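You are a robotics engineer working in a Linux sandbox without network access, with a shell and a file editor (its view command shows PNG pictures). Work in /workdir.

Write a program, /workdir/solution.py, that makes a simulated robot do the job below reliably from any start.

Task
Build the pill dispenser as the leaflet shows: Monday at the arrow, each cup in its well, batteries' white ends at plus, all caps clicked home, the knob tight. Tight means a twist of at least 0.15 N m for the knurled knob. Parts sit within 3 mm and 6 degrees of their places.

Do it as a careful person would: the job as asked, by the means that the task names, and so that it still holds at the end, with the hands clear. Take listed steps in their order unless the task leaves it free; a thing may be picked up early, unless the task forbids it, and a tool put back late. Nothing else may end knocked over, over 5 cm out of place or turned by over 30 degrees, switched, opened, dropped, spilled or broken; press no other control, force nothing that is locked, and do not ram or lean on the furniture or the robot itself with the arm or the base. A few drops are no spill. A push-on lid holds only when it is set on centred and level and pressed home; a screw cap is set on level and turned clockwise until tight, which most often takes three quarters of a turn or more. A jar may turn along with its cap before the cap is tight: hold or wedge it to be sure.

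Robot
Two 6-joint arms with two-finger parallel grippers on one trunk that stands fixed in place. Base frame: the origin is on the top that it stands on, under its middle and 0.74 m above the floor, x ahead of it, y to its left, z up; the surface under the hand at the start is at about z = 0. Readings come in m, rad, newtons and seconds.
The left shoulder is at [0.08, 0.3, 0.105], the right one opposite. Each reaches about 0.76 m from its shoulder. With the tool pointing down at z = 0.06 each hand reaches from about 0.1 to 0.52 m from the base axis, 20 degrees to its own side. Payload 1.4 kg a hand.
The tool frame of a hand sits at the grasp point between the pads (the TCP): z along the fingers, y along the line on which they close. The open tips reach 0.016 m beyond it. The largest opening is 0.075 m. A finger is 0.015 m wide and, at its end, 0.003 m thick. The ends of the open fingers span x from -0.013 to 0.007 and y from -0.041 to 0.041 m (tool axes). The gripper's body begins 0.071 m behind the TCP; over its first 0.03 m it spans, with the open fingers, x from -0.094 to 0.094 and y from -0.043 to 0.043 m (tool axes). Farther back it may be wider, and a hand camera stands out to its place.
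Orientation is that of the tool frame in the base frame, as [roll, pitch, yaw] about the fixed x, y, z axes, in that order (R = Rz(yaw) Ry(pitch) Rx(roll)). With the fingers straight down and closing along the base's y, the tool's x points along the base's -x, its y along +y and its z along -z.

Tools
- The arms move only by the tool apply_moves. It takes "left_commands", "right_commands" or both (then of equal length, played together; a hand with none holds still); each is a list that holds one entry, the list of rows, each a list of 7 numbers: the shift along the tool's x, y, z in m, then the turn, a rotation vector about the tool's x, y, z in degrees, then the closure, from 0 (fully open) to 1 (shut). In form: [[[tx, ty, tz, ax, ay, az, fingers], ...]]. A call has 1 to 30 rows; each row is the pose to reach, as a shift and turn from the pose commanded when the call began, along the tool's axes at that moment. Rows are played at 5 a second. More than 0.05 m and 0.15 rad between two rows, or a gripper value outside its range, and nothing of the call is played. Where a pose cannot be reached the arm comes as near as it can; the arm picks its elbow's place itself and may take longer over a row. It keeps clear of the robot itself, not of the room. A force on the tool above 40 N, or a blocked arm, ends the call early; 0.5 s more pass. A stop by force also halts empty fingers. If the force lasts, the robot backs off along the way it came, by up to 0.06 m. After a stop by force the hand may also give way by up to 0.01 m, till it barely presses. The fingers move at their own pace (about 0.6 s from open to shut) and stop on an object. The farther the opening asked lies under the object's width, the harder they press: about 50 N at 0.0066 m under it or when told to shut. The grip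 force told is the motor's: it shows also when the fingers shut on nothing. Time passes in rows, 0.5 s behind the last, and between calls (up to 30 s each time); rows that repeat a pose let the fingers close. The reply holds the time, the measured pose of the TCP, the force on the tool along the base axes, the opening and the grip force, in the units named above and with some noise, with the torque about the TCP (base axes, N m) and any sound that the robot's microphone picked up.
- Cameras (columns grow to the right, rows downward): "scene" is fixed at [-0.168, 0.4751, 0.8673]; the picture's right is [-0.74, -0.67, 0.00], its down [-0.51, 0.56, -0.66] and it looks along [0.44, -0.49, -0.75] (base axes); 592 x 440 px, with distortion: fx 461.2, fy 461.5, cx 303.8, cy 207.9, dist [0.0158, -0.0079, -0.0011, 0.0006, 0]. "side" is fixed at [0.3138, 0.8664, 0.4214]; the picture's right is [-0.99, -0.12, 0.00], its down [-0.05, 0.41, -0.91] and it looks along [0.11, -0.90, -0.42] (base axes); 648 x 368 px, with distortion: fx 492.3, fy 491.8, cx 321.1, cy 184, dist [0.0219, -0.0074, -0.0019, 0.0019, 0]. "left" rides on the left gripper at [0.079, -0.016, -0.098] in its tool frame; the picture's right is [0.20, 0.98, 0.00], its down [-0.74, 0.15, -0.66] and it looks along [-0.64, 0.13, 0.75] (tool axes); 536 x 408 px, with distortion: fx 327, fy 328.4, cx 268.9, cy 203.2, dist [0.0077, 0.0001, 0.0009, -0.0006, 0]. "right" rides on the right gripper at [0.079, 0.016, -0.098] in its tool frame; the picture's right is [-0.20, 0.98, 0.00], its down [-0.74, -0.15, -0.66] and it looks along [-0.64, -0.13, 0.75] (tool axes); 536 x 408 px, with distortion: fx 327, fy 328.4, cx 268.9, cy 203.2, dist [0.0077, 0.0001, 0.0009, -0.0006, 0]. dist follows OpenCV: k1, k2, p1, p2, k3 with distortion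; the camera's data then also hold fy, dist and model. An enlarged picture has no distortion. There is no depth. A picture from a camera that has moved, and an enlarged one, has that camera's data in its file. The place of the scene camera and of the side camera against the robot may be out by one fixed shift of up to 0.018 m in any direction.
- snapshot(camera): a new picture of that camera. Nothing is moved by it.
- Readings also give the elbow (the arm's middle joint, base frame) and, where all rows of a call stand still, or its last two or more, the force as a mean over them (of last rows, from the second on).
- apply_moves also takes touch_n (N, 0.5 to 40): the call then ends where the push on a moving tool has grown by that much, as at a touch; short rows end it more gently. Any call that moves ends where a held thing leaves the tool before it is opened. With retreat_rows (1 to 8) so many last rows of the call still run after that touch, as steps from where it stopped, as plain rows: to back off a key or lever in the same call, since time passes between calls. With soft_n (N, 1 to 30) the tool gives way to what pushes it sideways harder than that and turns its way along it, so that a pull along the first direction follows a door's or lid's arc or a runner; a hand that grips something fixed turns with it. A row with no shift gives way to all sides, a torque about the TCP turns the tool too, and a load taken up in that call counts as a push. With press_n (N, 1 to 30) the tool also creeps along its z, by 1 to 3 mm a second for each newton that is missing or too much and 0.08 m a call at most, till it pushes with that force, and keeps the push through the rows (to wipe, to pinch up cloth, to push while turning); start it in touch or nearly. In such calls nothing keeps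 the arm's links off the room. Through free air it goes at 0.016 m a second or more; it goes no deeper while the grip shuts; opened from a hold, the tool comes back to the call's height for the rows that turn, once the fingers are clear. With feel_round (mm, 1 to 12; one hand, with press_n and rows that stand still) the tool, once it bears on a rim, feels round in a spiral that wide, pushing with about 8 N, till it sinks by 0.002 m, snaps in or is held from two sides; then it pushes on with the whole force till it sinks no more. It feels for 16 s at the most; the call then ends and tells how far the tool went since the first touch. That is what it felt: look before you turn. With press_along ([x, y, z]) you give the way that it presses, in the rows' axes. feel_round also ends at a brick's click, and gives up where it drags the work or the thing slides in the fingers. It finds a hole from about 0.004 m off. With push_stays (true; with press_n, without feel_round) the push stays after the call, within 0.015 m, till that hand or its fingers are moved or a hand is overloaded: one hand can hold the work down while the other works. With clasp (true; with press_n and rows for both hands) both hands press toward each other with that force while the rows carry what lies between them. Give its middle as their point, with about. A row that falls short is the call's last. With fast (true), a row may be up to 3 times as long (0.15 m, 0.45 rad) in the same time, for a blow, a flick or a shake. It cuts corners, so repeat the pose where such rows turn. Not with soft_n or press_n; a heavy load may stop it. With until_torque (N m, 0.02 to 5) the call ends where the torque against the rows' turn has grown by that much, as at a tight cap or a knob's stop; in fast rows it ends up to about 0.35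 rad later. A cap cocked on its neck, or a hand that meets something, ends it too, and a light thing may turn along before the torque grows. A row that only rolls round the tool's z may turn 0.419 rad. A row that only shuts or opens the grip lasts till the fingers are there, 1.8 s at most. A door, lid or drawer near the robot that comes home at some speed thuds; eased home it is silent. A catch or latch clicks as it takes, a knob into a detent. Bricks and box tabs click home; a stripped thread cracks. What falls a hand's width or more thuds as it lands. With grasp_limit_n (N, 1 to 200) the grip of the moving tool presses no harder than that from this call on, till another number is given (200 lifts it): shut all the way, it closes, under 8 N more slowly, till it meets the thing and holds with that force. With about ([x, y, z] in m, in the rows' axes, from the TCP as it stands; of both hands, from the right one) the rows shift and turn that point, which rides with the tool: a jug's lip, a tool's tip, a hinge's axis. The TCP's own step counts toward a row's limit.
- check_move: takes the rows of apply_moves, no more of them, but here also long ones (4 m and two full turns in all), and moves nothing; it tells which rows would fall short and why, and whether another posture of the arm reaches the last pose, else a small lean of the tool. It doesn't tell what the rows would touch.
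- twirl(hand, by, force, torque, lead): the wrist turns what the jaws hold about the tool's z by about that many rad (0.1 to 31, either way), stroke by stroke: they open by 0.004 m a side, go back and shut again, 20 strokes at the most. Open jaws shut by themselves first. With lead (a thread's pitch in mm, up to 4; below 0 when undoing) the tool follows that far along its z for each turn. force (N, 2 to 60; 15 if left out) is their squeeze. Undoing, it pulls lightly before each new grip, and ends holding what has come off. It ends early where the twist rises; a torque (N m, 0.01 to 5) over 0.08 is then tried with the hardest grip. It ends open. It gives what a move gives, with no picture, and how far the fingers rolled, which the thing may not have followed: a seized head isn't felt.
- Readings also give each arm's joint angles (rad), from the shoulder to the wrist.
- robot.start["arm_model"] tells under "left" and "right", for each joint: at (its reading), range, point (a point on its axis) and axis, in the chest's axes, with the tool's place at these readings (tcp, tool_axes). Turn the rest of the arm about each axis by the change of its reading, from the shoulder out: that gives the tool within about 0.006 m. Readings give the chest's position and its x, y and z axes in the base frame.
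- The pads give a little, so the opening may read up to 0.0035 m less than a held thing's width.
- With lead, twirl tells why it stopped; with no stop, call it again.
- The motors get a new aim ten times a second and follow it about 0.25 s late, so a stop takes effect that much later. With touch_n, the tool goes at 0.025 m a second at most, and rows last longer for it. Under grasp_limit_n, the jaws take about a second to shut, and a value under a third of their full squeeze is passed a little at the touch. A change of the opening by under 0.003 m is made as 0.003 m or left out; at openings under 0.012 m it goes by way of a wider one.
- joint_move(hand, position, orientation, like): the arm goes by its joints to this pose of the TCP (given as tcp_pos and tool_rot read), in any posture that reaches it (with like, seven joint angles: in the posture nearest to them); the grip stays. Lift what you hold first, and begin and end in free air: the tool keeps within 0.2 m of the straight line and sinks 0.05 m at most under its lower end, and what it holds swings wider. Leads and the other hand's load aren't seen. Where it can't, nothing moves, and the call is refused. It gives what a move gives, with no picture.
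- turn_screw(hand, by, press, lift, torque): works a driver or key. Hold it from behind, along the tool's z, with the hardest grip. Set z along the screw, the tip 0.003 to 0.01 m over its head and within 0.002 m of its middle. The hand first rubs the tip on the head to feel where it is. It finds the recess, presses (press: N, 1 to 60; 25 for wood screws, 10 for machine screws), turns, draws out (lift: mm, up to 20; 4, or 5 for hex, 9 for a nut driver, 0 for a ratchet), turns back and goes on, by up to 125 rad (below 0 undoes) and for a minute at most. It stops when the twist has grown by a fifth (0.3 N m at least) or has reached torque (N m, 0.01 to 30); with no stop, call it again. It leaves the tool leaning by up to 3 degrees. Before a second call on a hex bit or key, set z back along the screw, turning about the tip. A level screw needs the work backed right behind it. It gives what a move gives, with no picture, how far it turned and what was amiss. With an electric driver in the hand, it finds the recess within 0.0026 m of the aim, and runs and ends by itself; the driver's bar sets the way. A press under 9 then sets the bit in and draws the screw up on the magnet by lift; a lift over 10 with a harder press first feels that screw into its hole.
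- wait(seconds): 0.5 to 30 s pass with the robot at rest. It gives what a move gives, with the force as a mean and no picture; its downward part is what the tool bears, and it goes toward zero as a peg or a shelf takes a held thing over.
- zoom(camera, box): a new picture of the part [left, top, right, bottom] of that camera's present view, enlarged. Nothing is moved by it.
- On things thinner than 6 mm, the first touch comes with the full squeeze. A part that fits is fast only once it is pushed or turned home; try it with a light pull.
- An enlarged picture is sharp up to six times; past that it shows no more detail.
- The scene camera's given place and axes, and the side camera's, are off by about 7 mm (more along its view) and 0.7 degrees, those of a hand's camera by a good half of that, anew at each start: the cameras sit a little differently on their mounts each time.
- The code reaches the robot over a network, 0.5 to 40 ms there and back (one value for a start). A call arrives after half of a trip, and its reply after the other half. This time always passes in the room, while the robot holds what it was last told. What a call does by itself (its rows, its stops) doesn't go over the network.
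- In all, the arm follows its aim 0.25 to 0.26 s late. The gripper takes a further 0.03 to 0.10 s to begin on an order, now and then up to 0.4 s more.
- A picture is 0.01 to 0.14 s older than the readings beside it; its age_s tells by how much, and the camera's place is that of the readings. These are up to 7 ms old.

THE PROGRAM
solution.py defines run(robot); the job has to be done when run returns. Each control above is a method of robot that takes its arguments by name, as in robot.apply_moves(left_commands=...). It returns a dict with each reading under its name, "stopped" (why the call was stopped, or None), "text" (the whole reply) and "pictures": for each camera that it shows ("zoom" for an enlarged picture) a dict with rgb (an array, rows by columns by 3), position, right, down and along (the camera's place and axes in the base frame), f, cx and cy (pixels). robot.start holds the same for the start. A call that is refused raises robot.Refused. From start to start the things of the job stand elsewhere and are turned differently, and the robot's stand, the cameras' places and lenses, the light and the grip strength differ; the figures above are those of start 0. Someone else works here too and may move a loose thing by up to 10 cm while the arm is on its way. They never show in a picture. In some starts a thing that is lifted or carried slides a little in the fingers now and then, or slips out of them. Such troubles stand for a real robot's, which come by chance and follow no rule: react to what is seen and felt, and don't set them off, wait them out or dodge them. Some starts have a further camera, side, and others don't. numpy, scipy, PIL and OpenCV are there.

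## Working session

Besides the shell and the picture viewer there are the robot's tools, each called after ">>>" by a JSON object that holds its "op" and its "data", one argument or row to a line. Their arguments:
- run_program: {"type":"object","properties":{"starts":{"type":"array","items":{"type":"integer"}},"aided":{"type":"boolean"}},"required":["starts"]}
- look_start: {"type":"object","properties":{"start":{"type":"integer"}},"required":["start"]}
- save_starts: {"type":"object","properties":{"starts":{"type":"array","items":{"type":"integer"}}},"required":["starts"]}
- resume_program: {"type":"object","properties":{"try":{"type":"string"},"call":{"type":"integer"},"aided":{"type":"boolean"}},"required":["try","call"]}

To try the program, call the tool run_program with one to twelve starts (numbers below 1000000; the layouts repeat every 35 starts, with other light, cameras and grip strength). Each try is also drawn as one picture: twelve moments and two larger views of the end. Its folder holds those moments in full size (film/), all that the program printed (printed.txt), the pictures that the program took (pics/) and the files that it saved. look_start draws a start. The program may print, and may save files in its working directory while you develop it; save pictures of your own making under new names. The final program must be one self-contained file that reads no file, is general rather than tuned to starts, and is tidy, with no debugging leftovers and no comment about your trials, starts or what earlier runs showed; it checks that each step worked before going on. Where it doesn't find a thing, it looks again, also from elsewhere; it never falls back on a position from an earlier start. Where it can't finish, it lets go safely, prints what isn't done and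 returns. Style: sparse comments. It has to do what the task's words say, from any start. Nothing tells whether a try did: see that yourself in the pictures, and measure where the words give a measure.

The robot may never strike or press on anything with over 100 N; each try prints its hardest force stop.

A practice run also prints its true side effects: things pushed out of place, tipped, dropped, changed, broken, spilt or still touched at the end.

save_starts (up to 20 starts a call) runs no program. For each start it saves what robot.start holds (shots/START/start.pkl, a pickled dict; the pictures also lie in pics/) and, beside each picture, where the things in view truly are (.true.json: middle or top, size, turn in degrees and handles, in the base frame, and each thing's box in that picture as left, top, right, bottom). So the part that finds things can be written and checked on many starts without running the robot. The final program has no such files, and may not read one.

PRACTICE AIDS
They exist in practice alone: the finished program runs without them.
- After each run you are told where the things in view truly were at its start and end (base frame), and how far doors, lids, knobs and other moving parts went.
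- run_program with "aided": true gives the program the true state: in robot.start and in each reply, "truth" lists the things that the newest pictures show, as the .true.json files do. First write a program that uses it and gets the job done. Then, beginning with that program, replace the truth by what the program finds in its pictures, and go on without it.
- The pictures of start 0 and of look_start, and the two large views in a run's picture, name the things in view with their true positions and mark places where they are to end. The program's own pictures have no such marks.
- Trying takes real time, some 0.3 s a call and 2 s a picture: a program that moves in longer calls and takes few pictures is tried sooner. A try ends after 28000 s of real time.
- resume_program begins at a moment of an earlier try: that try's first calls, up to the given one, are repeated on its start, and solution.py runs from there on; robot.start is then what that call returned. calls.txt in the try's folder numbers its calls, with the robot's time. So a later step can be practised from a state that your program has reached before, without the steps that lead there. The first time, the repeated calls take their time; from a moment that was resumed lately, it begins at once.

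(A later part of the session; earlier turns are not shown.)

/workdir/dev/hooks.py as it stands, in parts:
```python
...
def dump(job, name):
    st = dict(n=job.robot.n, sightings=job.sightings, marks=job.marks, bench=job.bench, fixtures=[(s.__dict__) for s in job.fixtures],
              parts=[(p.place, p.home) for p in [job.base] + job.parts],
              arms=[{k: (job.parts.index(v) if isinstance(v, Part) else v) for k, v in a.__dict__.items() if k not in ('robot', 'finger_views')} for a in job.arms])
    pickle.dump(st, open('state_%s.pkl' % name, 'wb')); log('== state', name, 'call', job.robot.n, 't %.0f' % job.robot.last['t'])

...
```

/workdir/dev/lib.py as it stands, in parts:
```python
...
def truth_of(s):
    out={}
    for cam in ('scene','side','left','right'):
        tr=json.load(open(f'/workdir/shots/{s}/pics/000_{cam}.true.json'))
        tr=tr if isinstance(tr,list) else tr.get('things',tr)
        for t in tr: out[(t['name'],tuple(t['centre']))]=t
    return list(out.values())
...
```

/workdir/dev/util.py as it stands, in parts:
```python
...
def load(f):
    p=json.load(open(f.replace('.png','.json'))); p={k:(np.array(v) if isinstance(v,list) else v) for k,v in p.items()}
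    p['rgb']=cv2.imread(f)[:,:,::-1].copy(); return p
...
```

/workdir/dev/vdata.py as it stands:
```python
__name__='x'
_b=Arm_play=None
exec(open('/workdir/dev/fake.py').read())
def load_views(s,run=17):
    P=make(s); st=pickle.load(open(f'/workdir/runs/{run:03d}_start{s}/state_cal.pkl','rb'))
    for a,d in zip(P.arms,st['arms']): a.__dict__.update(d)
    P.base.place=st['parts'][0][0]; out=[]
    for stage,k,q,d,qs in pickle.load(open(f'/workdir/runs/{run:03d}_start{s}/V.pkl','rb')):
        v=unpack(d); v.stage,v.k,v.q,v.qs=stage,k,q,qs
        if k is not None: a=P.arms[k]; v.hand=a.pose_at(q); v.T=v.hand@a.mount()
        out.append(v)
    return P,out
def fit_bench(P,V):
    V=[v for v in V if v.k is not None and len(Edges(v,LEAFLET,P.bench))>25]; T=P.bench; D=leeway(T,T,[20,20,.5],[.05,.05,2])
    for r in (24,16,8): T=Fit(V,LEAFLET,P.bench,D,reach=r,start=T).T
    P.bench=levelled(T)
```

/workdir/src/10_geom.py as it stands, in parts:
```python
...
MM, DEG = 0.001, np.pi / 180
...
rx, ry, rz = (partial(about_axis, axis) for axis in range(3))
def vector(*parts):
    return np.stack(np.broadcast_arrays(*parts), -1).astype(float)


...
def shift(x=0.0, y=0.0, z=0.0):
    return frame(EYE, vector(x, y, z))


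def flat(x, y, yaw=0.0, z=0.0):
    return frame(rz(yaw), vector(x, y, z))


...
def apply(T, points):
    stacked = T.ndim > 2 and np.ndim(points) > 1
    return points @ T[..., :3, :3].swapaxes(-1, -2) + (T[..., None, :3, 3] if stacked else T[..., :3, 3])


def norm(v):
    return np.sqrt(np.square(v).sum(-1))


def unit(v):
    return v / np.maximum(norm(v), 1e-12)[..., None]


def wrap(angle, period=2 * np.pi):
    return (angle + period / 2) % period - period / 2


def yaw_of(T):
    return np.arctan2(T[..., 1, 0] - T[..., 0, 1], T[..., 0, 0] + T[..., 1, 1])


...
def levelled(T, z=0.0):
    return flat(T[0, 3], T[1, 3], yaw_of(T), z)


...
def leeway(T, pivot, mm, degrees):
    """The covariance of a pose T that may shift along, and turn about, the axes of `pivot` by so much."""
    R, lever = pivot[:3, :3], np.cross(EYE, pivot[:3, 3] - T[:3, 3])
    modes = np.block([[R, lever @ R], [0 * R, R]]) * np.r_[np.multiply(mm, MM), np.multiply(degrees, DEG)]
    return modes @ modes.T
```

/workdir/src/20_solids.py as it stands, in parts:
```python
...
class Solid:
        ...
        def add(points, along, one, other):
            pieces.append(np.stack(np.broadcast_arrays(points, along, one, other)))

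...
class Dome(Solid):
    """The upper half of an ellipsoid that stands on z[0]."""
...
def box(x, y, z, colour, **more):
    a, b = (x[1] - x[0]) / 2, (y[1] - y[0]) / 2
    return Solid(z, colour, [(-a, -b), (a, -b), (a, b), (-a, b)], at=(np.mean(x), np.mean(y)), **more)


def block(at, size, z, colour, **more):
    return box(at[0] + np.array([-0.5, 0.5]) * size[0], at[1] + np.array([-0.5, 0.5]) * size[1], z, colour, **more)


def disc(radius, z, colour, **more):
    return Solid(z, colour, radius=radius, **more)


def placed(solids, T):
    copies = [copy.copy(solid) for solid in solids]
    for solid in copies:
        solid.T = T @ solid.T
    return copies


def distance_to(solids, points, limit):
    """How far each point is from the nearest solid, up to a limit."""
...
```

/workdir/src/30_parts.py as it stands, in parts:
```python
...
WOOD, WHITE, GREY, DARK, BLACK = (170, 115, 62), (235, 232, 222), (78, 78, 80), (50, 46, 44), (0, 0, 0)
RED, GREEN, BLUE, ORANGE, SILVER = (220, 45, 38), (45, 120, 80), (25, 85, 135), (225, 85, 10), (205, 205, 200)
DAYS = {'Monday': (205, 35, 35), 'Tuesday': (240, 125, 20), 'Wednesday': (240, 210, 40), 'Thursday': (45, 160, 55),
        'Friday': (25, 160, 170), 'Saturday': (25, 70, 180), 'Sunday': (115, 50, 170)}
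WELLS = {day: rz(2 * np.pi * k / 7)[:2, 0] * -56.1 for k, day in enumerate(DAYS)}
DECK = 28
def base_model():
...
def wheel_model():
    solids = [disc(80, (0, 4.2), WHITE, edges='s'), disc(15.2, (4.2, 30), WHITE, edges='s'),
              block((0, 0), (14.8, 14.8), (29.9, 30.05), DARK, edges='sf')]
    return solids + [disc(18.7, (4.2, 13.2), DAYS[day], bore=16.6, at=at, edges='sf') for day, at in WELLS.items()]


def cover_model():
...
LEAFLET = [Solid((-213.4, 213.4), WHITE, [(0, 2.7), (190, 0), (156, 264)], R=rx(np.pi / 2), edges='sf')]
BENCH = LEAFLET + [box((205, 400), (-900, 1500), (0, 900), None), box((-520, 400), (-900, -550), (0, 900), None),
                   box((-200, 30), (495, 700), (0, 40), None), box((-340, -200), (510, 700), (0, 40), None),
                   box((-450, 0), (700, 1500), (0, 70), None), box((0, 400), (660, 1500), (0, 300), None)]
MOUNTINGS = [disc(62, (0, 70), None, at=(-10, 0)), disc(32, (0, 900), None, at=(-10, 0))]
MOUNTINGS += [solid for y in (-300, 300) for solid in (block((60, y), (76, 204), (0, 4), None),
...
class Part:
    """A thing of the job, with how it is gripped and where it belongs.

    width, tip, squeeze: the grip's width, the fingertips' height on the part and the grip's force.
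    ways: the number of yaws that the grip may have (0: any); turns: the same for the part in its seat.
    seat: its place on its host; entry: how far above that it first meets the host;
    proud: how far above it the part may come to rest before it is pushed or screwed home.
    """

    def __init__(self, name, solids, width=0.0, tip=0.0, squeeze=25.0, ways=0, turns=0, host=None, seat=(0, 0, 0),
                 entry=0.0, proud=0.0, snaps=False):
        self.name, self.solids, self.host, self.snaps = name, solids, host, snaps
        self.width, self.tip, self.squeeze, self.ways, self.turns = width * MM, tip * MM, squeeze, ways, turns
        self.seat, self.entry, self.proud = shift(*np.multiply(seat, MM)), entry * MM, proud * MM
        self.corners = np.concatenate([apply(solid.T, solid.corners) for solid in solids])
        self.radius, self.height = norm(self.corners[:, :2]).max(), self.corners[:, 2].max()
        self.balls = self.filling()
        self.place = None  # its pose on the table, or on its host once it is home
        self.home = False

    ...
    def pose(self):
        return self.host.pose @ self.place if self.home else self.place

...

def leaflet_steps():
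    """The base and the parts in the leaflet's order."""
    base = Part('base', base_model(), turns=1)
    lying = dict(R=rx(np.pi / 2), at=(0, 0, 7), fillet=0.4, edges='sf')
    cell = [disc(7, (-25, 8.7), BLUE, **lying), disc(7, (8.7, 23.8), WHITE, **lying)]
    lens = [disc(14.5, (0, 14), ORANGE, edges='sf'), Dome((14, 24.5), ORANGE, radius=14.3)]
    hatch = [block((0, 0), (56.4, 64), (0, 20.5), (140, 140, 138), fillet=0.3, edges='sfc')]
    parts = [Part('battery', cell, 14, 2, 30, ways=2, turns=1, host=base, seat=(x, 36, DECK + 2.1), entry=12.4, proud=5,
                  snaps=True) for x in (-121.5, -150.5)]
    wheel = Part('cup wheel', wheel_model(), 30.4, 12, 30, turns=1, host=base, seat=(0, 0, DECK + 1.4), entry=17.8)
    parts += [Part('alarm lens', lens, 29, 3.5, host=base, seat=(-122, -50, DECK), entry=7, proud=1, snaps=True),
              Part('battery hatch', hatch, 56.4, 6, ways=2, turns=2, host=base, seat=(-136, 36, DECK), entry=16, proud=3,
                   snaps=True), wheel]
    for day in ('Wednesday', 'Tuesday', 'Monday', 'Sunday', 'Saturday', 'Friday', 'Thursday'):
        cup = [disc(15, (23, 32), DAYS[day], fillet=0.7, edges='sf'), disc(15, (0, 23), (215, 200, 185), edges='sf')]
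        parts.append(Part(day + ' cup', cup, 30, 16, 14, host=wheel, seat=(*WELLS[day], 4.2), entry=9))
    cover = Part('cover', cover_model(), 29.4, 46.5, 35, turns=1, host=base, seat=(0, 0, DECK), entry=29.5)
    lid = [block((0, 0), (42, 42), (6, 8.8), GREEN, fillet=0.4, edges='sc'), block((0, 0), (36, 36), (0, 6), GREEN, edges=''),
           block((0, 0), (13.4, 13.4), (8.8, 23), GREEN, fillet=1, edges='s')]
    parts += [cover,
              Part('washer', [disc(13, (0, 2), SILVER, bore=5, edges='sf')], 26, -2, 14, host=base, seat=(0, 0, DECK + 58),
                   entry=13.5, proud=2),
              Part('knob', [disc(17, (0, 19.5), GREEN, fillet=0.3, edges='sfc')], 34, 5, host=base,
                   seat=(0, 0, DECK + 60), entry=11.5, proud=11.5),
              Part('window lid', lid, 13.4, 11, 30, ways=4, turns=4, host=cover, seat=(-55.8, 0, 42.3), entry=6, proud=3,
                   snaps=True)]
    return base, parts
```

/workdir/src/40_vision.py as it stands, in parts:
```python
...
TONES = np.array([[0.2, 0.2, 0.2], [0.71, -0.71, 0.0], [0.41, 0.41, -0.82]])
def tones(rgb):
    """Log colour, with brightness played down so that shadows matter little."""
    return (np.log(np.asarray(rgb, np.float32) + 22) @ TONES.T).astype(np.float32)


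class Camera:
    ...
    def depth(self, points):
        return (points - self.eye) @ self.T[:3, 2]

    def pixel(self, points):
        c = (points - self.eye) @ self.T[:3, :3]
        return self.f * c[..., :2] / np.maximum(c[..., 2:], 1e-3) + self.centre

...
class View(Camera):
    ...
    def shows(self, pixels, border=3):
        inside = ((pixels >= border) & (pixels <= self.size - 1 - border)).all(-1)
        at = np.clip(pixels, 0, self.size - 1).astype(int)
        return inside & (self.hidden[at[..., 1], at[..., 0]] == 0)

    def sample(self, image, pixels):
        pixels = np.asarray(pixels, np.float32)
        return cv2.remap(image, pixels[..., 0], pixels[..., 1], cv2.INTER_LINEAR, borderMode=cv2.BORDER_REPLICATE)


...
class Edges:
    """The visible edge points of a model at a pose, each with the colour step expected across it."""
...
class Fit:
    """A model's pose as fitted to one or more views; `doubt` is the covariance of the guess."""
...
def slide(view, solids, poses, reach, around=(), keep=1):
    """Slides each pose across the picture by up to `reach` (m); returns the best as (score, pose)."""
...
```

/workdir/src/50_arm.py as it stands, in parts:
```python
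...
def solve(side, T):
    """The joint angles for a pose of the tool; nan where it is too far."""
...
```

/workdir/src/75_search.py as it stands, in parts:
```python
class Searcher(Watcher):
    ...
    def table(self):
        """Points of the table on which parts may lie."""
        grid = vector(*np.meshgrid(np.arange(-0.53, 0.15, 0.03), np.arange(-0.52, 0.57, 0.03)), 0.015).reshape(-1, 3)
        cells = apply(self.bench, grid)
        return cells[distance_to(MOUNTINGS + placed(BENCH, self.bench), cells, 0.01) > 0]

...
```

View /workdir/v/a.png

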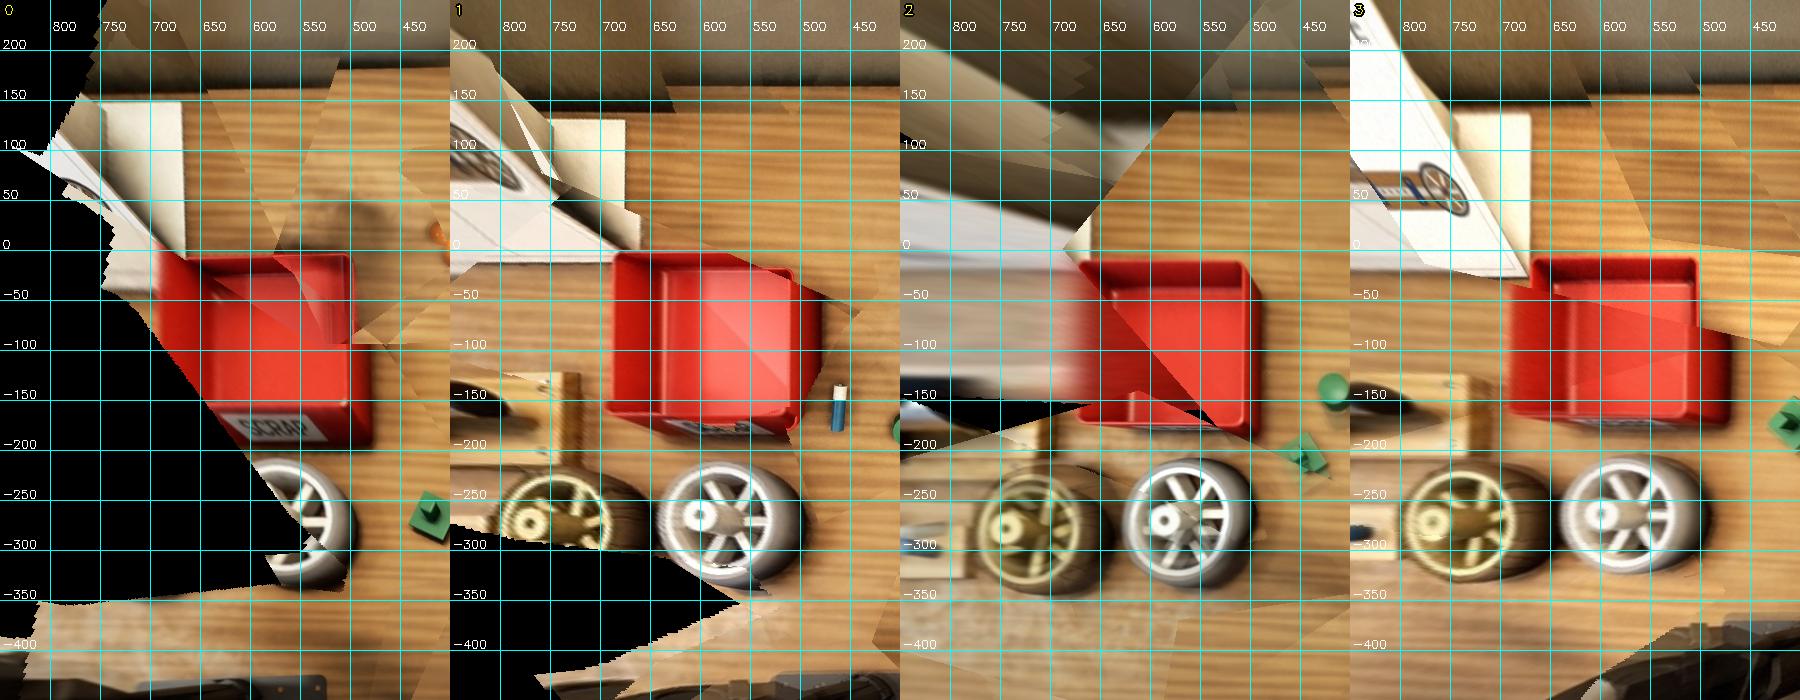

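```bash
cd /workdir; python - <<'EOF'
p='src/30_parts.py'; s=open(p).read()
a=s.index('BENCH = '); b=s.index('MOUNTINGS = ')
s=s[:a]+"""BENCH = LEAFLET + [box((205, 400), (-900, 1500), (0, 900), None), box((-520, 400), (-900, -550), (0, 900), None),
                   box((-180, 0), (503, 660), (0, 45), None), disc(58, (0, 40), None, at=(-270, 575)),
                   box((-350, 0), (645, 1500), (0, 70), None), box((-10, 400), (645, 1500), (0, 300), None)]
"""+s[b:]
s=s.replace("""    proud: how far above it the part may come to rest before it is pushed or screwed home.
""","""    proud: how far above it the part may come to rest before it is pushed or screwed home.
    patch: the colour, radius and middle of a round patch by which it is spotted.
""")
s=s.replace("def __init__(self, name, solids, width=0.0","def __init__(self, name, solids, patch, width=0.0")
s=s.replace("""        self.name, self.solids, self.host, self.snaps = name, solids, host, snaps
""","""        self.name, self.solids, self.host, self.snaps = name, solids, host, snaps
        self.patch = patch[0], patch[1] * MM, np.multiply(patch[2], MM)
""")
a=s.index('def leaflet_steps')
s=s[:a]+'''def leaflet_steps():
    """The base and the parts in the leaflet's order."""
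    base = Part('base', base_model(), (WHITE, 100, (-30, 0, DECK)), turns=1)
    lying = dict(R=rx(np.pi / 2), at=(0, 0, 7), fillet=0.4, edges='sf')
    cell = [disc(7, (-25, 8.7), BLUE, **lying), disc(7, (8.7, 23.8), WHITE, **lying)]
    lens = [disc(14.5, (0, 14), ORANGE, edges='sf'), Dome((14, 24.5), ORANGE, radius=14.3)]
    hatch = [block((0, 0), (56.4, 64), (0, 20.5), STONE, fillet=0.3, edges='sfc')]
    parts = [Part('battery', cell, (BLUE, 12, (0, 8, 8)), 14, 2, 30, ways=2, turns=1, host=base, seat=(x, 36, DECK + 2.1),
                  entry=12.4, proud=5, snaps=True) for x in (-121.5, -150.5)]
    wheel = Part('cup wheel', wheel_model(), (WHITE, 80, (0, 0, 6)), 30.4, 12, 30, turns=1, host=base,
                 seat=(0, 0, DECK + 1.4), entry=17.8)
    parts += [Part('alarm lens', lens, (ORANGE, 16, (0, 0, 12)), 29, 3.5, host=base, seat=(-122, -50, DECK), entry=7,
                   proud=1, snaps=True),
              Part('battery hatch', hatch, (STONE, 36, (0, 0, 14)), 56.4, 6, ways=2, turns=2, host=base,
                   seat=(-136, 36, DECK), entry=16, proud=3, snaps=True), wheel]
    for day in ('Wednesday', 'Tuesday', 'Monday', 'Sunday', 'Saturday', 'Friday', 'Thursday'):
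        cup = [disc(15, (23, 32), DAYS[day], fillet=0.7, edges='sf'), disc(15, (0, 23), PILLS, fillet=1.5, edges='sf')]
        parts.append(Part(day + ' cup', cup, (DAYS[day], 16, (0, 0, 29)), 30, 16, 14, host=wheel, seat=(*WELLS[day], 4.2),
                          entry=9))
    cover = Part('cover', cover_model(), (WHITE, 16, (0, 0, 54)), 29.4, 46.5, 35, turns=1, host=base, seat=(0, 0, DECK),
                 entry=29.5)
    lid = [block((0, 0), (42, 42), (6, 8.8), GREEN, fillet=0.4, edges='sc'), block((0, 0), (36, 36), (0, 6), GREEN, edges=''),
           block((0, 0), (13.4, 13.4), (8.8, 23), GREEN, fillet=1, edges='s')]
    stand = [block((0, 0), (40.6, 40.6), (0, 3.7), DARK, edges='sf'), disc(8, (3.7, 12), DARK, edges='')]
    parts += [cover,
              Part('washer', [disc(13, (0, 2), SILVER, bore=5, edges='sf')], None or (DARK, 23, (0, 0, 4)), 26, -2, 14, host=base,
                   seat=(0, 0, DECK + 58), entry=13.5, proud=2),
              Part('knob', [disc(17, (0, 19.5), GREEN, fillet=0.3, edges='sfc')], (GREEN, 18, (0, 0, 12)), 34, 5, host=base,
                   seat=(0, 0, DECK + 60), entry=11.5, proud=11.5),
              Part('window lid', lid, (GREEN, 24, (0, 0, 10)), 13.4, 11, 30, ways=4, turns=4, host=cover,
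                   seat=(-55.8, 0, 42.3), entry=6, proud=3, snaps=True)]
    return base, parts


'''
s=s.replace("RED, GREEN, BLUE, ORANGE, SILVER = (220, 45, 38), (45, 120, 80), (25, 85, 135), (225, 85, 10), (205, 205, 200)\n","RED, GREEN, BLUE, ORANGE, SILVER = (220, 45, 38), (45, 120, 80), (25, 85, 135), (225, 85, 10), (205, 205, 200)\nSTONE, PILLS = (140, 140, 138), (215, 200, 185)\n")
open(p,'w').write(s)
EOF
cat > dev/t.py <<'EOF'
exec(open('/workdir/dev/vdata.py').read())
import collections
acc=collections.defaultdict(list); crops=collections.defaultdict(list)
for s in (3,4,7,9,18,19,26):
    P,V=load_views(s); known={t['name'] for t in truth_of(s)}
    if s==4: P.parts[14].place=flat(0.575,0.409); known.add('knurled knob')
    for v in V:
        if v.k is None: continue
        for p in P.parts:
            if p.name=='knob' and 'knurled knob' not in known or p.name=='washer' and 'cover washer' not in known: continue
            col,r,c=p.patch; c=apply(p.pose,c) if p.name!='washer' else p.pose[:3,3]
            pts=c+rz(np.arange(12)*np.pi/6)[:,:,0]*r*0.6; px=v.pixel(pts)
            if v.shows(px,25).all() and 0.1<v.depth(c)<0.55 and unit(v.eye-c)[2]>0.5:
                acc[p.name].append(np.median(v.sample(v.rgb,px[None])[0],0))
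                u=v.pixel(c); h=max(r*1.8,0.035)*v.f/v.depth(c)
                g=u+vector(*np.meshgrid(np.linspace(-h,h,64),np.linspace(-h,h,64)))
                crops[p.name].append(v.sample(v.rgb,g)[:,:,::-1])
for k,a in acc.items(): print(k,len(a),np.median(a,0),'tones',np.percentile(tones(np.array(a)),[5,50,95],axis=0).T.round(2).tolist())
rng=np.random.default_rng(0)
cv2.imwrite('v/a.png',np.concatenate([np.concatenate([c[i] for i in rng.choice(len(c),28)],1) for c in crops.values()]))
EOF
python dev/t.py
```

```text
Sunday cup 25 [156.5  85.  168. ] tones [[2.9, 3.02, 3.17], [0.2, 0.37, 0.45], [-0.33, -0.27, -0.09]]
washer 28 [85.75 64.5  44.  ] tones [[2.41, 2.66, 2.95], [0.07, 0.16, 0.22], [0.15, 0.37, 0.47]]
Thursday cup 37 [100. 194.  83.] tones [[2.69, 2.97, 3.1], [-0.53, -0.44, -0.19], [0.26, 0.37, 0.43]]
Monday cup 24 [230.    65.5   50.75] tones [[2.73, 2.86, 2.96], [0.53, 0.73, 0.89], [0.44, 0.62, 0.72]]
cover 19 [226.  213.5 195.5] tones [[3.15, 3.27, 3.37], [0.0, 0.03, 0.05], [0.03, 0.1, 0.15]]
battery 46 [48.   82.75 94.25] tones [[2.48, 2.72, 3.04], [-0.44, -0.24, 0.02], [-0.4, -0.22, -0.02]]
alarm lens 19 [230.5 102.5  14. ] tones [[2.51, 2.79, 3.04], [0.22, 0.52, 0.62], [0.98, 1.16, 1.39]]
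Saturday cup 17 [ 51.5  79.  146. ] tones [[2.59, 2.83, 2.97], [-0.3, -0.13, 0.08], [-0.66, -0.49, -0.38]]
window lid 17 [ 70.5 124.5  79.5] tones [[2.7, 2.83, 2.98], [-0.41, -0.35, -0.18], [0.04, 0.12, 0.17]]
Tuesday cup 16 [239.   148.75  58.  ] tones [[2.54, 3.02, 3.13], [0.18, 0.3, 0.53], [0.62, 0.84, 1.13]]
Friday cup 17 [ 74.5 158.5 151. ] tones [[2.79, 2.94, 3.15], [-0.76, -0.51, -0.25], [-0.37, -0.22, -0.07]]
battery hatch 17 [149.  141.  131.5] tones [[2.89, 3.06, 3.21], [-0.0, 0.04, 0.06], [0.02, 0.07, 0.12]]
Wednesday cup 14 [210.  173.5  31.5] tones [[2.74, 2.94, 3.13], [0.04, 0.12, 0.22], [0.79, 1.11, 1.27]]
cup wheel 14 [165.   133.75 119.5 ] tones [[2.85, 3.03, 3.32], [-0.02, 0.09, 0.22], [0.01, 0.11, 0.29]]
knob 5 [ 68.  122.5  72.5] tones [[2.79, 2.8, 2.95], [-0.38, -0.34, -0.23], [0.11, 0.14, 0.15]]
```

View /workdir/v/a.png

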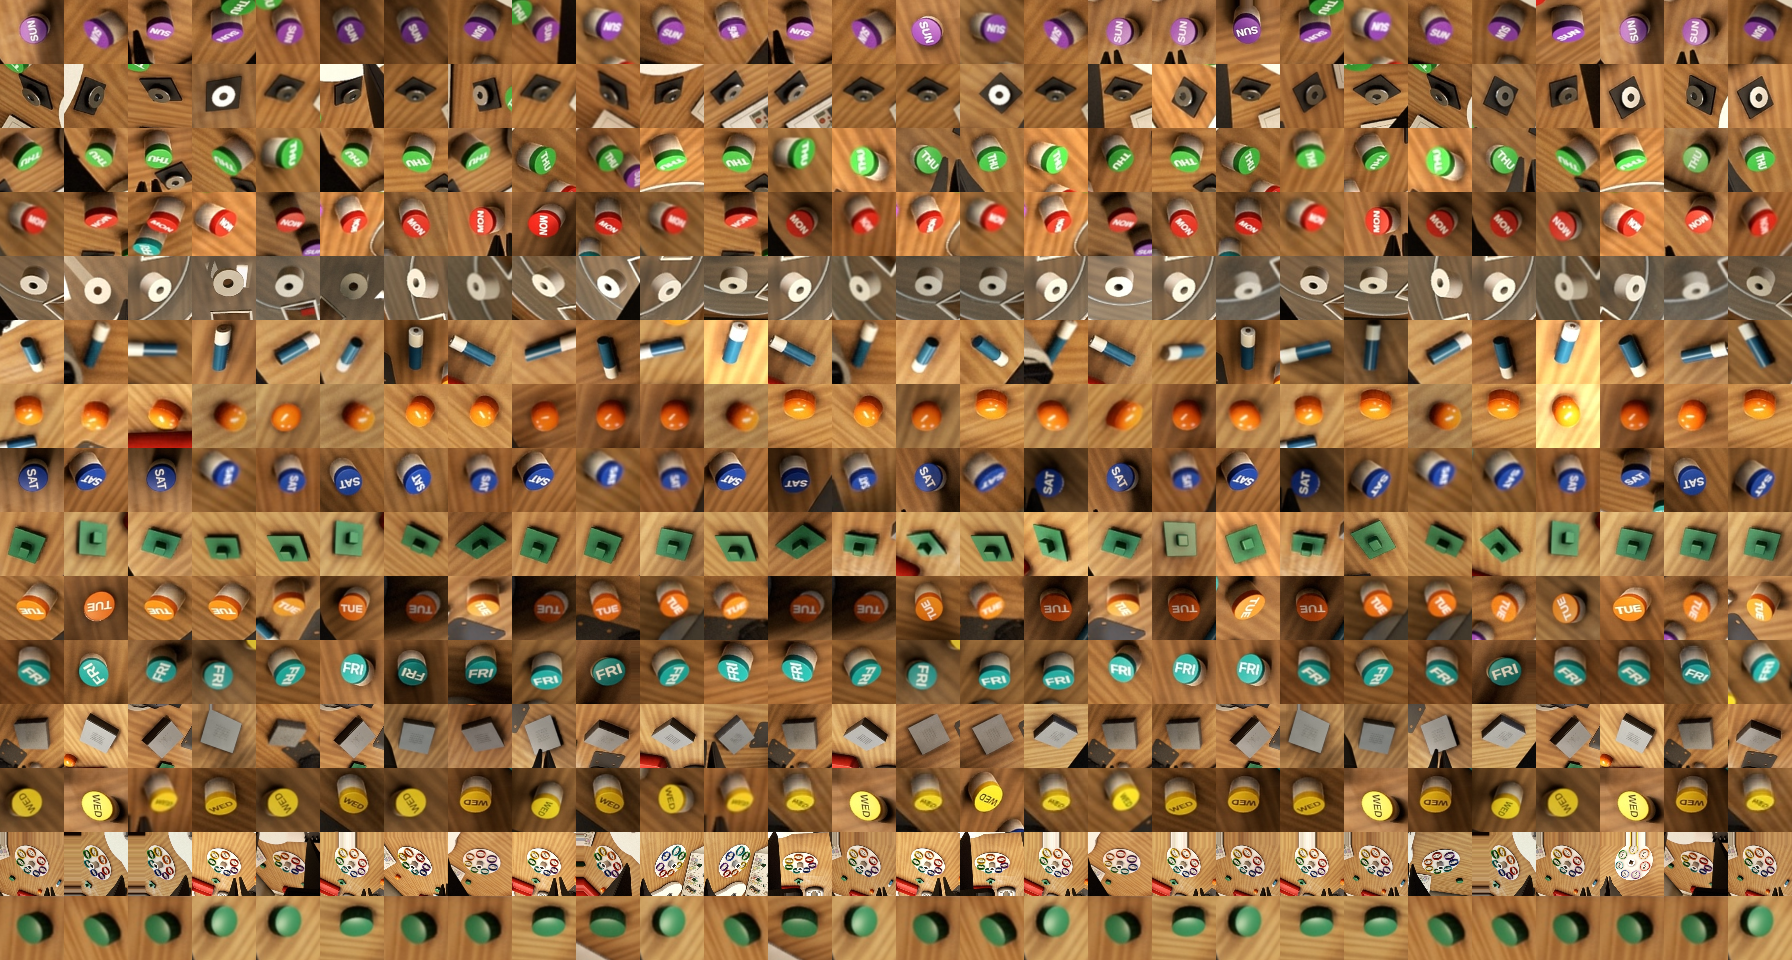

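```bash
cd /workdir; python - <<'EOF'
p='src/30_parts.py'; s=open(p).read()
s=s.replace("""    stand = [block((0, 0), (40.6, 40.6), (0, 3.7), DARK, edges='sf'), disc(8, (3.7, 12), DARK, edges='')]
""","")
s=s.replace("None or (DARK, 23, (0, 0, 4))","(SILVER, 13, (0, 0, 2))")
s=s.replace('''def leaflet_steps():''','''def washer_stand():
    solids = [block((0, 0), (40.6, 40.6), (0, 3.7), DARK, edges='sf'), disc(6, (3.7, 12), DARK, edges=''),
              disc(13, (12, 14), GREY, edges='')]
    return Part('washer stand', solids, (DARK, 23, (0, 0, 4)), turns=4)


def leaflet_steps():''')
open(p,'w').write(s)
p='src/40_vision.py'; s=open(p).read()
s=s.rstrip('\n')+'''


def likeness(view, points, colour):
    """How near the picture's colour at these points is to that colour, from 0 to 1."""
    off = (view.sample(view.tones, view.pixel(points)) - tones(colour)) * [0.5, 1, 1]
    return np.exp(-(off ** 2).sum(-1) / 0.3 ** 2)


def patches(view, patch, count):
    """The places over the table where the picture shows a patch of that colour and size, the likeliest first."""
    colour, radius, middle = patch
    step = radius / 4
    grid = vector(*np.meshgrid(np.arange(-0.08, 0.72, step), np.arange(-0.96, 0.96, step)), middle[2])
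    away = view.eye - grid
    seen = view.shows(view.pixel(grid)) & (view.depth(grid) > 0.05) & (away[..., 2] > 0.45 * norm(away))
    like, ring = likeness(view, grid, colour) * seen, np.hypot(*np.mgrid[-7:8, -7:8])
    inner, outer = (cv2.filter2D(like, -1, mask / mask.sum()) for mask in (ring <= 3.7, abs(ring - 6.2) < 1))
    contrast = inner - outer
    peak = (contrast > 0.12) & (contrast == cv2.dilate(contrast, np.ones((9, 9))))
    return grid[peak][np.argsort(-contrast[peak])[:count]]


'''
open(p,'w').write(s)
p='src/75_search.py'; s=open(p).read()
s+='''
    def examine(self, view, part, point, mm=1.0):
        """Tries the part with its patch at that point; returns how well it fits, and its pose."""
        colour, radius, middle = part.patch
        step = max(0.004 / part.radius, 6 * DEG)
        yaws = np.linspace(0, 2 * np.pi / part.turns, int(2 * np.pi / part.turns / step) + 1, endpoint=False) if part.turns else np.zeros(1)
        poses = flat(point[0], point[1], yaws) @ shift(-middle[0], -middle[1])
        best = 0.0, None
        for _, T in slide(view, part.solids, poses, 0.4 * radius + 0.004, keep=2):
            doubt = leeway(T, T, [8, 8, 0.2], [0.1, 0.1, 6 if part.turns else 0.01]) + leeway(T, view.T, [mm] * 3, [0.3 * mm] * 3)
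            fit = Fit([view], part.solids, T, doubt, reach=6)
            whole = len(Edges(self.unbounded(view), part.solids, fit.T))
            points = apply(fit.T, middle + rz(np.arange(24) * 2.4)[:, :, 0] * np.linspace(0.2, 0.8, 24)[:, None] * radius)
            tint = np.sort(likeness(view, points[None], colour)[0])[12:].mean()
            self.detail = fit.score, fit.count / max(whole, 1), tint, fit.count
            score = fit.score * min(fit.count / max(whole, 1) / 0.8, 1)
            if score > best[0]:
                best = score, fit.T, self.detail
        return best

    @staticmethod
    def unbounded(view):
        view = copy.copy(view)
        view.shows = lambda pixels, border: np.ones(len(pixels), bool)
        return view
'''
open(p,'w').write(s)
EOF
cat > dev/t.py <<'EOF'
exec(open('/workdir/dev/vdata.py').read())
rows=[]
for s in map(int,sys.argv[1:]):
    P,V=load_views(s); fit_bench(P,V); known={t['name'] for t in truth_of(s)}; t0=time.time()
    if s==4: P.parts[14].place=flat(0.575,0.409); known.add('knurled knob')
    if s==19: P.parts[13].place=flat(0.472,-0.063,0,0.012)
    st=washer_stand(); st.place=levelled(P.parts[13].place)
    allp=[P.base]+P.parts+[st]; cells=P.table()
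    for i,v in enumerate(V):
        if v.k is None: continue
        for p in P.parts[1:13]+P.parts[14:]+[st]:
            for pt in patches(v,p.patch,4):
                if norm((cells-pt)[:,:2]).min()>0.03 or distance_to(placed(P.base.solids,P.base.pose),(pt*[1,1,0]+0.01)[None],0.01)[0]<=0: continue
                r=P.examine(v,p,pt)
                if r[1] is None: continue
                near=min(allp,key=lambda o:norm((o.pose-r[1])[:2,3])+1e-3*(o.name!=p.name)); d=norm((near.pose-r[1])[:2,3])
                rows.append(dict(s=s,i=i,name=p.name,near=near.name,d=d,dyaw=wrap(yaw_of(r[1])-yaw_of(near.pose),2*np.pi/max(p.turns,1)),score=r[0],detail=r[2],T=r[1],dist=norm(v.eye-pt)))
    print(s,time.time()-t0,len(rows),flush=True)
pickle.dump(rows,open('/tmp/rows_%s.pkl'%sys.argv[1],'wb'))
EOF
export OMP_NUM_THREADS=1 OPENBLAS_NUM_THREADS=1; (python dev/t.py 3 4 7 > /tmp/f1.txt 2>&1 &) ; python dev/t.py 9 18 19 26; cat /tmp/f1.txt
cat > dev/t2.py <<'EOF'
import pickle,glob,numpy as np,collections
R=[r for f in glob.glob('/tmp/rows_*.pkl') for r in pickle.load(open(f,'rb'))]
for n in sorted({r['name'] for r in R}):
    rs=[r for r in R if r['name']==n]; good=[r for r in rs if r['near']==n and r['d']<0.012 or n=='knob' and r['d']>0.03 and r['score']>0.6]; bad=[r for r in rs if not any(r is g for g in good)]
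    best=collections.defaultdict(float)
    for r in good: best[r['s']]=max(best[r['s']],r['score'])
    print('%-14s'%n,'good',len(good),np.percentile([r['score'] for r in good],[10,50]).round(2),'tint',np.percentile([r['detail'][2] for r in good],[10,50]).round(2),'best/start',np.round(sorted(best.values()),2),'bad',len(bad))
    print('       ',' '.join('%s:%.2f/t%.2f(%d)'%(r['near'][:5] if r['d']<0.03 else '-',r['score'],r['detail'][2],r['d']*1000) for r in sorted(bad,key=lambda r:-r['score'])[:7]))
    if n in('battery','cup wheel','cover','battery hatch','window lid'): print('        wrong yaw',[(round(r['score'],2),round(np.degrees(r['dyaw']))) for r in good if abs(r['dyaw'])>0.14])
EOF
python dev/t2.py
```

```text
9 136.24867129325867 317
18 115.7888023853302 654
19 98.81095504760742 994
26 87.42437958717346 1327
3 115.55944633483887 268
4 125.56563806533813 595
7 87.30174422264099 924
Friday cup     good 13 [0.63 0.77] tint [0.16 0.26] best/start [0.7  0.79 0.8  0.8  0.82 0.83 0.83] bad 0
        
Monday cup     good 39 [0.56 0.71] tint [0.3  0.52] best/start [0.69 0.78 0.78 0.8  0.81 0.82 0.85] bad 111
        -:0.50/t0.06(74) -:0.49/t0.04(73) -:0.48/t0.06(75) -:0.47/t0.06(73) -:0.47/t0.08(82) -:0.46/t0.13(87) -:0.44/t0.12(56)
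Saturday cup   good 10 [0.78 0.84] tint [0.15 0.23] best/start [0.74 0.85 0.86 0.87 0.88] bad 1
        Satur:0.80/t0.36(14)
Sunday cup     good 41 [0.56 0.75] tint [0.29 0.43] best/start [0.8  0.81 0.83 0.85 0.85 0.85 0.87] bad 7
        -:0.36/t0.08(70) -:0.30/t0.04(61) -:0.30/t0.06(66) -:0.29/t0.03(72) -:0.25/t0.06(73) -:0.22/t0.02(62) -:0.16/t0.00(65)
Thursday cup   good 53 [0.6  0.72] tint [0.31 0.47] best/start [0.74 0.75 0.76 0.76 0.78 0.78 0.8 ] bad 31
        -:0.48/t0.22(73) -:0.47/t0.22(86) -:0.43/t0.20(33) knob:0.41/t0.24(24) knob:0.39/t0.21(25) knob:0.38/t0.21(26) knob:0.38/t0.23(26)
Tuesday cup    good 28 [0.52 0.68] tint [0.1  0.41] best/start [0.7  0.73 0.73 0.74 0.76 0.77 0.78] bad 69
        Wedne:0.81/t0.29(5) Wedne:0.79/t0.32(4) Wedne:0.78/t0.33(1) Wedne:0.74/t0.23(6) Wedne:0.72/t0.47(8) Wedne:0.71/t0.52(3) Wedne:0.71/t0.33(7)
Wednesday cup  good 22 [0.48 0.67] tint [0.7  0.91] best/start [0.66 0.71 0.71 0.76 0.79 0.84 0.86] bad 77
        Tuesd:0.73/t0.54(4) Tuesd:0.72/t0.43(2) Tuesd:0.71/t0.46(2) Tuesd:0.70/t0.48(5) Tuesd:0.69/t0.37(4) Tuesd:0.69/t0.30(0) Tuesd:0.66/t0.34(1)
alarm lens     good 31 [0.53 0.71] tint [0.55 0.75] best/start [0.71 0.77 0.8  0.81 0.84 0.84 0.89] bad 32
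        Tuesd:0.74/t0.37(13) alarm:0.70/t0.61(14) -:0.68/t0.32(56) Tuesd:0.66/t0.23(11) Tuesd:0.66/t0.16(13) -:0.64/t0.01(35) Tuesd:0.62/t0.42(13)
battery        good 29 [0.6  0.82] tint [0.27 0.36] best/start [0.79 0.84 0.88 0.88 0.91 0.91 0.91] bad 37
        Frida:0.57/t0.23(16) Satur:0.53/t0.32(15) Satur:0.50/t0.39(11) Satur:0.50/t0.32(16) Frida:0.49/t0.35(14) Satur:0.48/t0.35(12) Frida:0.48/t0.24(27)
        wrong yaw []
battery hatch  good 30 [0.41 0.61] tint [0.83 0.94] best/start [0.65 0.66 0.7  0.71 0.75 0.81 0.84] bad 276
        batte:0.56/t0.94(14) -:0.44/t0.70(105) Satur:0.40/t0.44(14) -:0.40/t0.77(59) -:0.39/t0.35(159) -:0.39/t0.74(90) -:0.38/t0.67(75)
        wrong yaw []
cover          good 19 [0.48 0.59] tint [0.9  0.95] best/start [0.58 0.59 0.65 0.67 0.68 0.68 0.71] bad 507
        cover:0.39/t0.94(16) -:0.19/t0.64(102) -:0.17/t0.60(95) -:0.16/t0.61(78) -:0.16/t0.96(106) -:0.15/t0.97(137) -:0.15/t0.95(47)
        wrong yaw []
cup wheel      good 37 [0.47 0.72] tint [0.89 0.95] best/start [0.71 0.73 0.74 0.77 0.78 0.78 0.8 ] bad 113
        -:0.19/t0.72(58) -:0.18/t0.43(63) -:0.15/t0.75(52) -:0.15/t0.80(77) -:0.15/t0.63(170) -:0.15/t0.55(71) -:0.14/t0.68(54)
        wrong yaw []
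knob           good 9 [0.45 0.51] tint [0.27 0.43] best/start [0.51 0.55 0.71] bad 115
        -:0.59/t0.50(41) -:0.58/t0.42(43) -:0.55/t0.28(65) -:0.55/t0.30(63) -:0.54/t0.67(40) -:0.54/t0.31(102) -:0.53/t0.27(103)
washer stand   good 60 [0.42 0.61] tint [0.7  0.77] best/start [0.64 0.65 0.7  0.71 0.72 0.75 0.77] bad 355
        -:0.65/t0.87(77) -:0.63/t0.94(275) -:0.59/t0.95(62) -:0.58/t0.96(58) -:0.58/t0.68(137) washe:0.58/t0.64(16) -:0.57/t0.77(84)
window lid     good 22 [0.69 0.77] tint [0.45 0.54] best/start [0.8  0.81 0.81 0.82 0.83 0.83 0.85] bad 77
        -:0.48/t0.58(65) -:0.46/t0.40(55) -:0.42/t0.40(50) -:0.42/t0.14(60) -:0.41/t0.35(60) knob:0.40/t0.43(8) -:0.38/t0.53(62)
        wrong yaw []
```

```bash
cd /workdir; cat > dev/t.py <<'EOF'
exec(open('/workdir/dev/vdata.py').read())
import collections
acc=collections.defaultdict(list)
for s in (3,4,7,9,11,18,19,26):
    P,V=load_views(s); known={t['name'] for t in truth_of(s)}
    if s==4: P.parts[14].place=flat(0.575,0.409); known.add('knurled knob')
    if s==11: P.parts[14].place=flat(0.585,0.035); known.add('knurled knob')
    for v in V:
        if v.k is None: continue
        t=v.tones[v.hidden==0][::37]; w=t[(abs(t[:,1]-0.22)<0.2)&(abs(t[:,2]-0.52)<0.25)]; wood=np.median(w,0)
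        for p in P.parts:
            if p.name=='knob' and 'knurled knob' not in known or p.name in('washer','cover','cup wheel','battery hatch'): continue
            col,r,c=p.patch; c=apply(p.pose,c)
            pts=c+rz(np.arange(40)*2.4)[:,:,0]*np.linspace(0.2,0.8,40)[:,None]*r; px=v.pixel(pts)
            if v.shows(px,25).all() and 0.1<v.depth(c)<0.55 and unit(v.eye-c)[2]>0.5:
                t=v.sample(v.tones,px[None])[0]; o=np.argsort(-norm(t[:,1:]-[0.2,0.4]))[:16]
                acc[p.name].append(np.r_[t[o].mean(0),wood])
for k,a in acc.items():
    a=np.array(a); m=np.median(a[:,:3],0); rgb=np.exp(np.linalg.solve(TONES,m))-22
    h=lambda c:np.percentile(np.degrees(np.arctan2(c[:,2],c[:,1]))%360,[0,10,50,90,100]).round()
    print('%-14s'%k,len(a),rgb.round(),m.round(2),'hue',h(a),'bal',h(a[:,:3]-a[:,3:]+[0,0.22,0.52]),'sat',np.percentile(norm(a[:,1:3]),[0,10,50,90]).round(2))
EOF
python dev/t.py
```

```text
Sunday cup     26 [153.  74. 163.] [ 2.99  0.43 -0.29] hue [319. 321. 326. 331. 335.] bal [316. 318. 321. 328. 331.] sat [0.28 0.33 0.53 0.59]
Thursday cup   37 [ 81. 186.  70.] [ 2.9  -0.5   0.38] hue [132. 137. 143. 146. 148.] bal [129. 137. 146. 148. 150.] sat [0.36 0.47 0.63 0.68]
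Monday cup     25 [229.  60.  40.] [2.81 0.79 0.69] hue [37. 39. 40. 42. 44.] bal [37. 39. 41. 43. 45.] sat [0.82 0.88 1.05 1.18]
battery        63 [ 44.  96. 113.] [ 2.77 -0.41 -0.35] hue [200. 219. 221. 225. 230.] bal [196. 217. 220. 223. 226.] sat [0.11 0.24 0.54 0.62]
alarm lens     21 [214.  89.  12.] [2.74 0.53 1.29] hue [65. 65. 68. 75. 83.] bal [65. 65. 67. 75. 80.] sat [1.07 1.21 1.4  1.46]
Saturday cup   19 [ 42.  70. 149.] [ 2.77 -0.26 -0.66] hue [245. 247. 248. 251. 255.] bal [244. 245. 247. 250. 253.] sat [0.52 0.55 0.71 0.8 ]
window lid     19 [37. 81. 45.] [ 2.58 -0.4   0.13] hue [119. 154. 163. 168. 174.] bal [119. 148. 157. 163. 169.] sat [0.22 0.36 0.41 0.46]
Tuesday cup    19 [223. 134.  41.] [2.94 0.32 0.93] hue [60. 64. 71. 74. 75.] bal [62. 66. 72. 76. 76.] sat [0.52 0.64 0.98 1.24]
Friday cup     17 [ 47. 156. 144.] [ 2.91 -0.67 -0.33] hue [197. 204. 206. 208. 208.] bal [198. 200. 206. 208. 208.] sat [0.37 0.52 0.75 0.93]
Wednesday cup  14 [191. 157.  20.] [2.86 0.12 1.27] hue [81. 82. 84. 86. 87.] bal [83. 83. 85. 87. 90.] sat [1.07 1.13 1.28 1.36]
knob           7 [ 61. 124.  72.] [ 2.79 -0.4   0.13] hue [158. 160. 163. 168. 171.] bal [151. 154. 160. 165. 167.] sat [0.36 0.38 0.42 0.44]
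```

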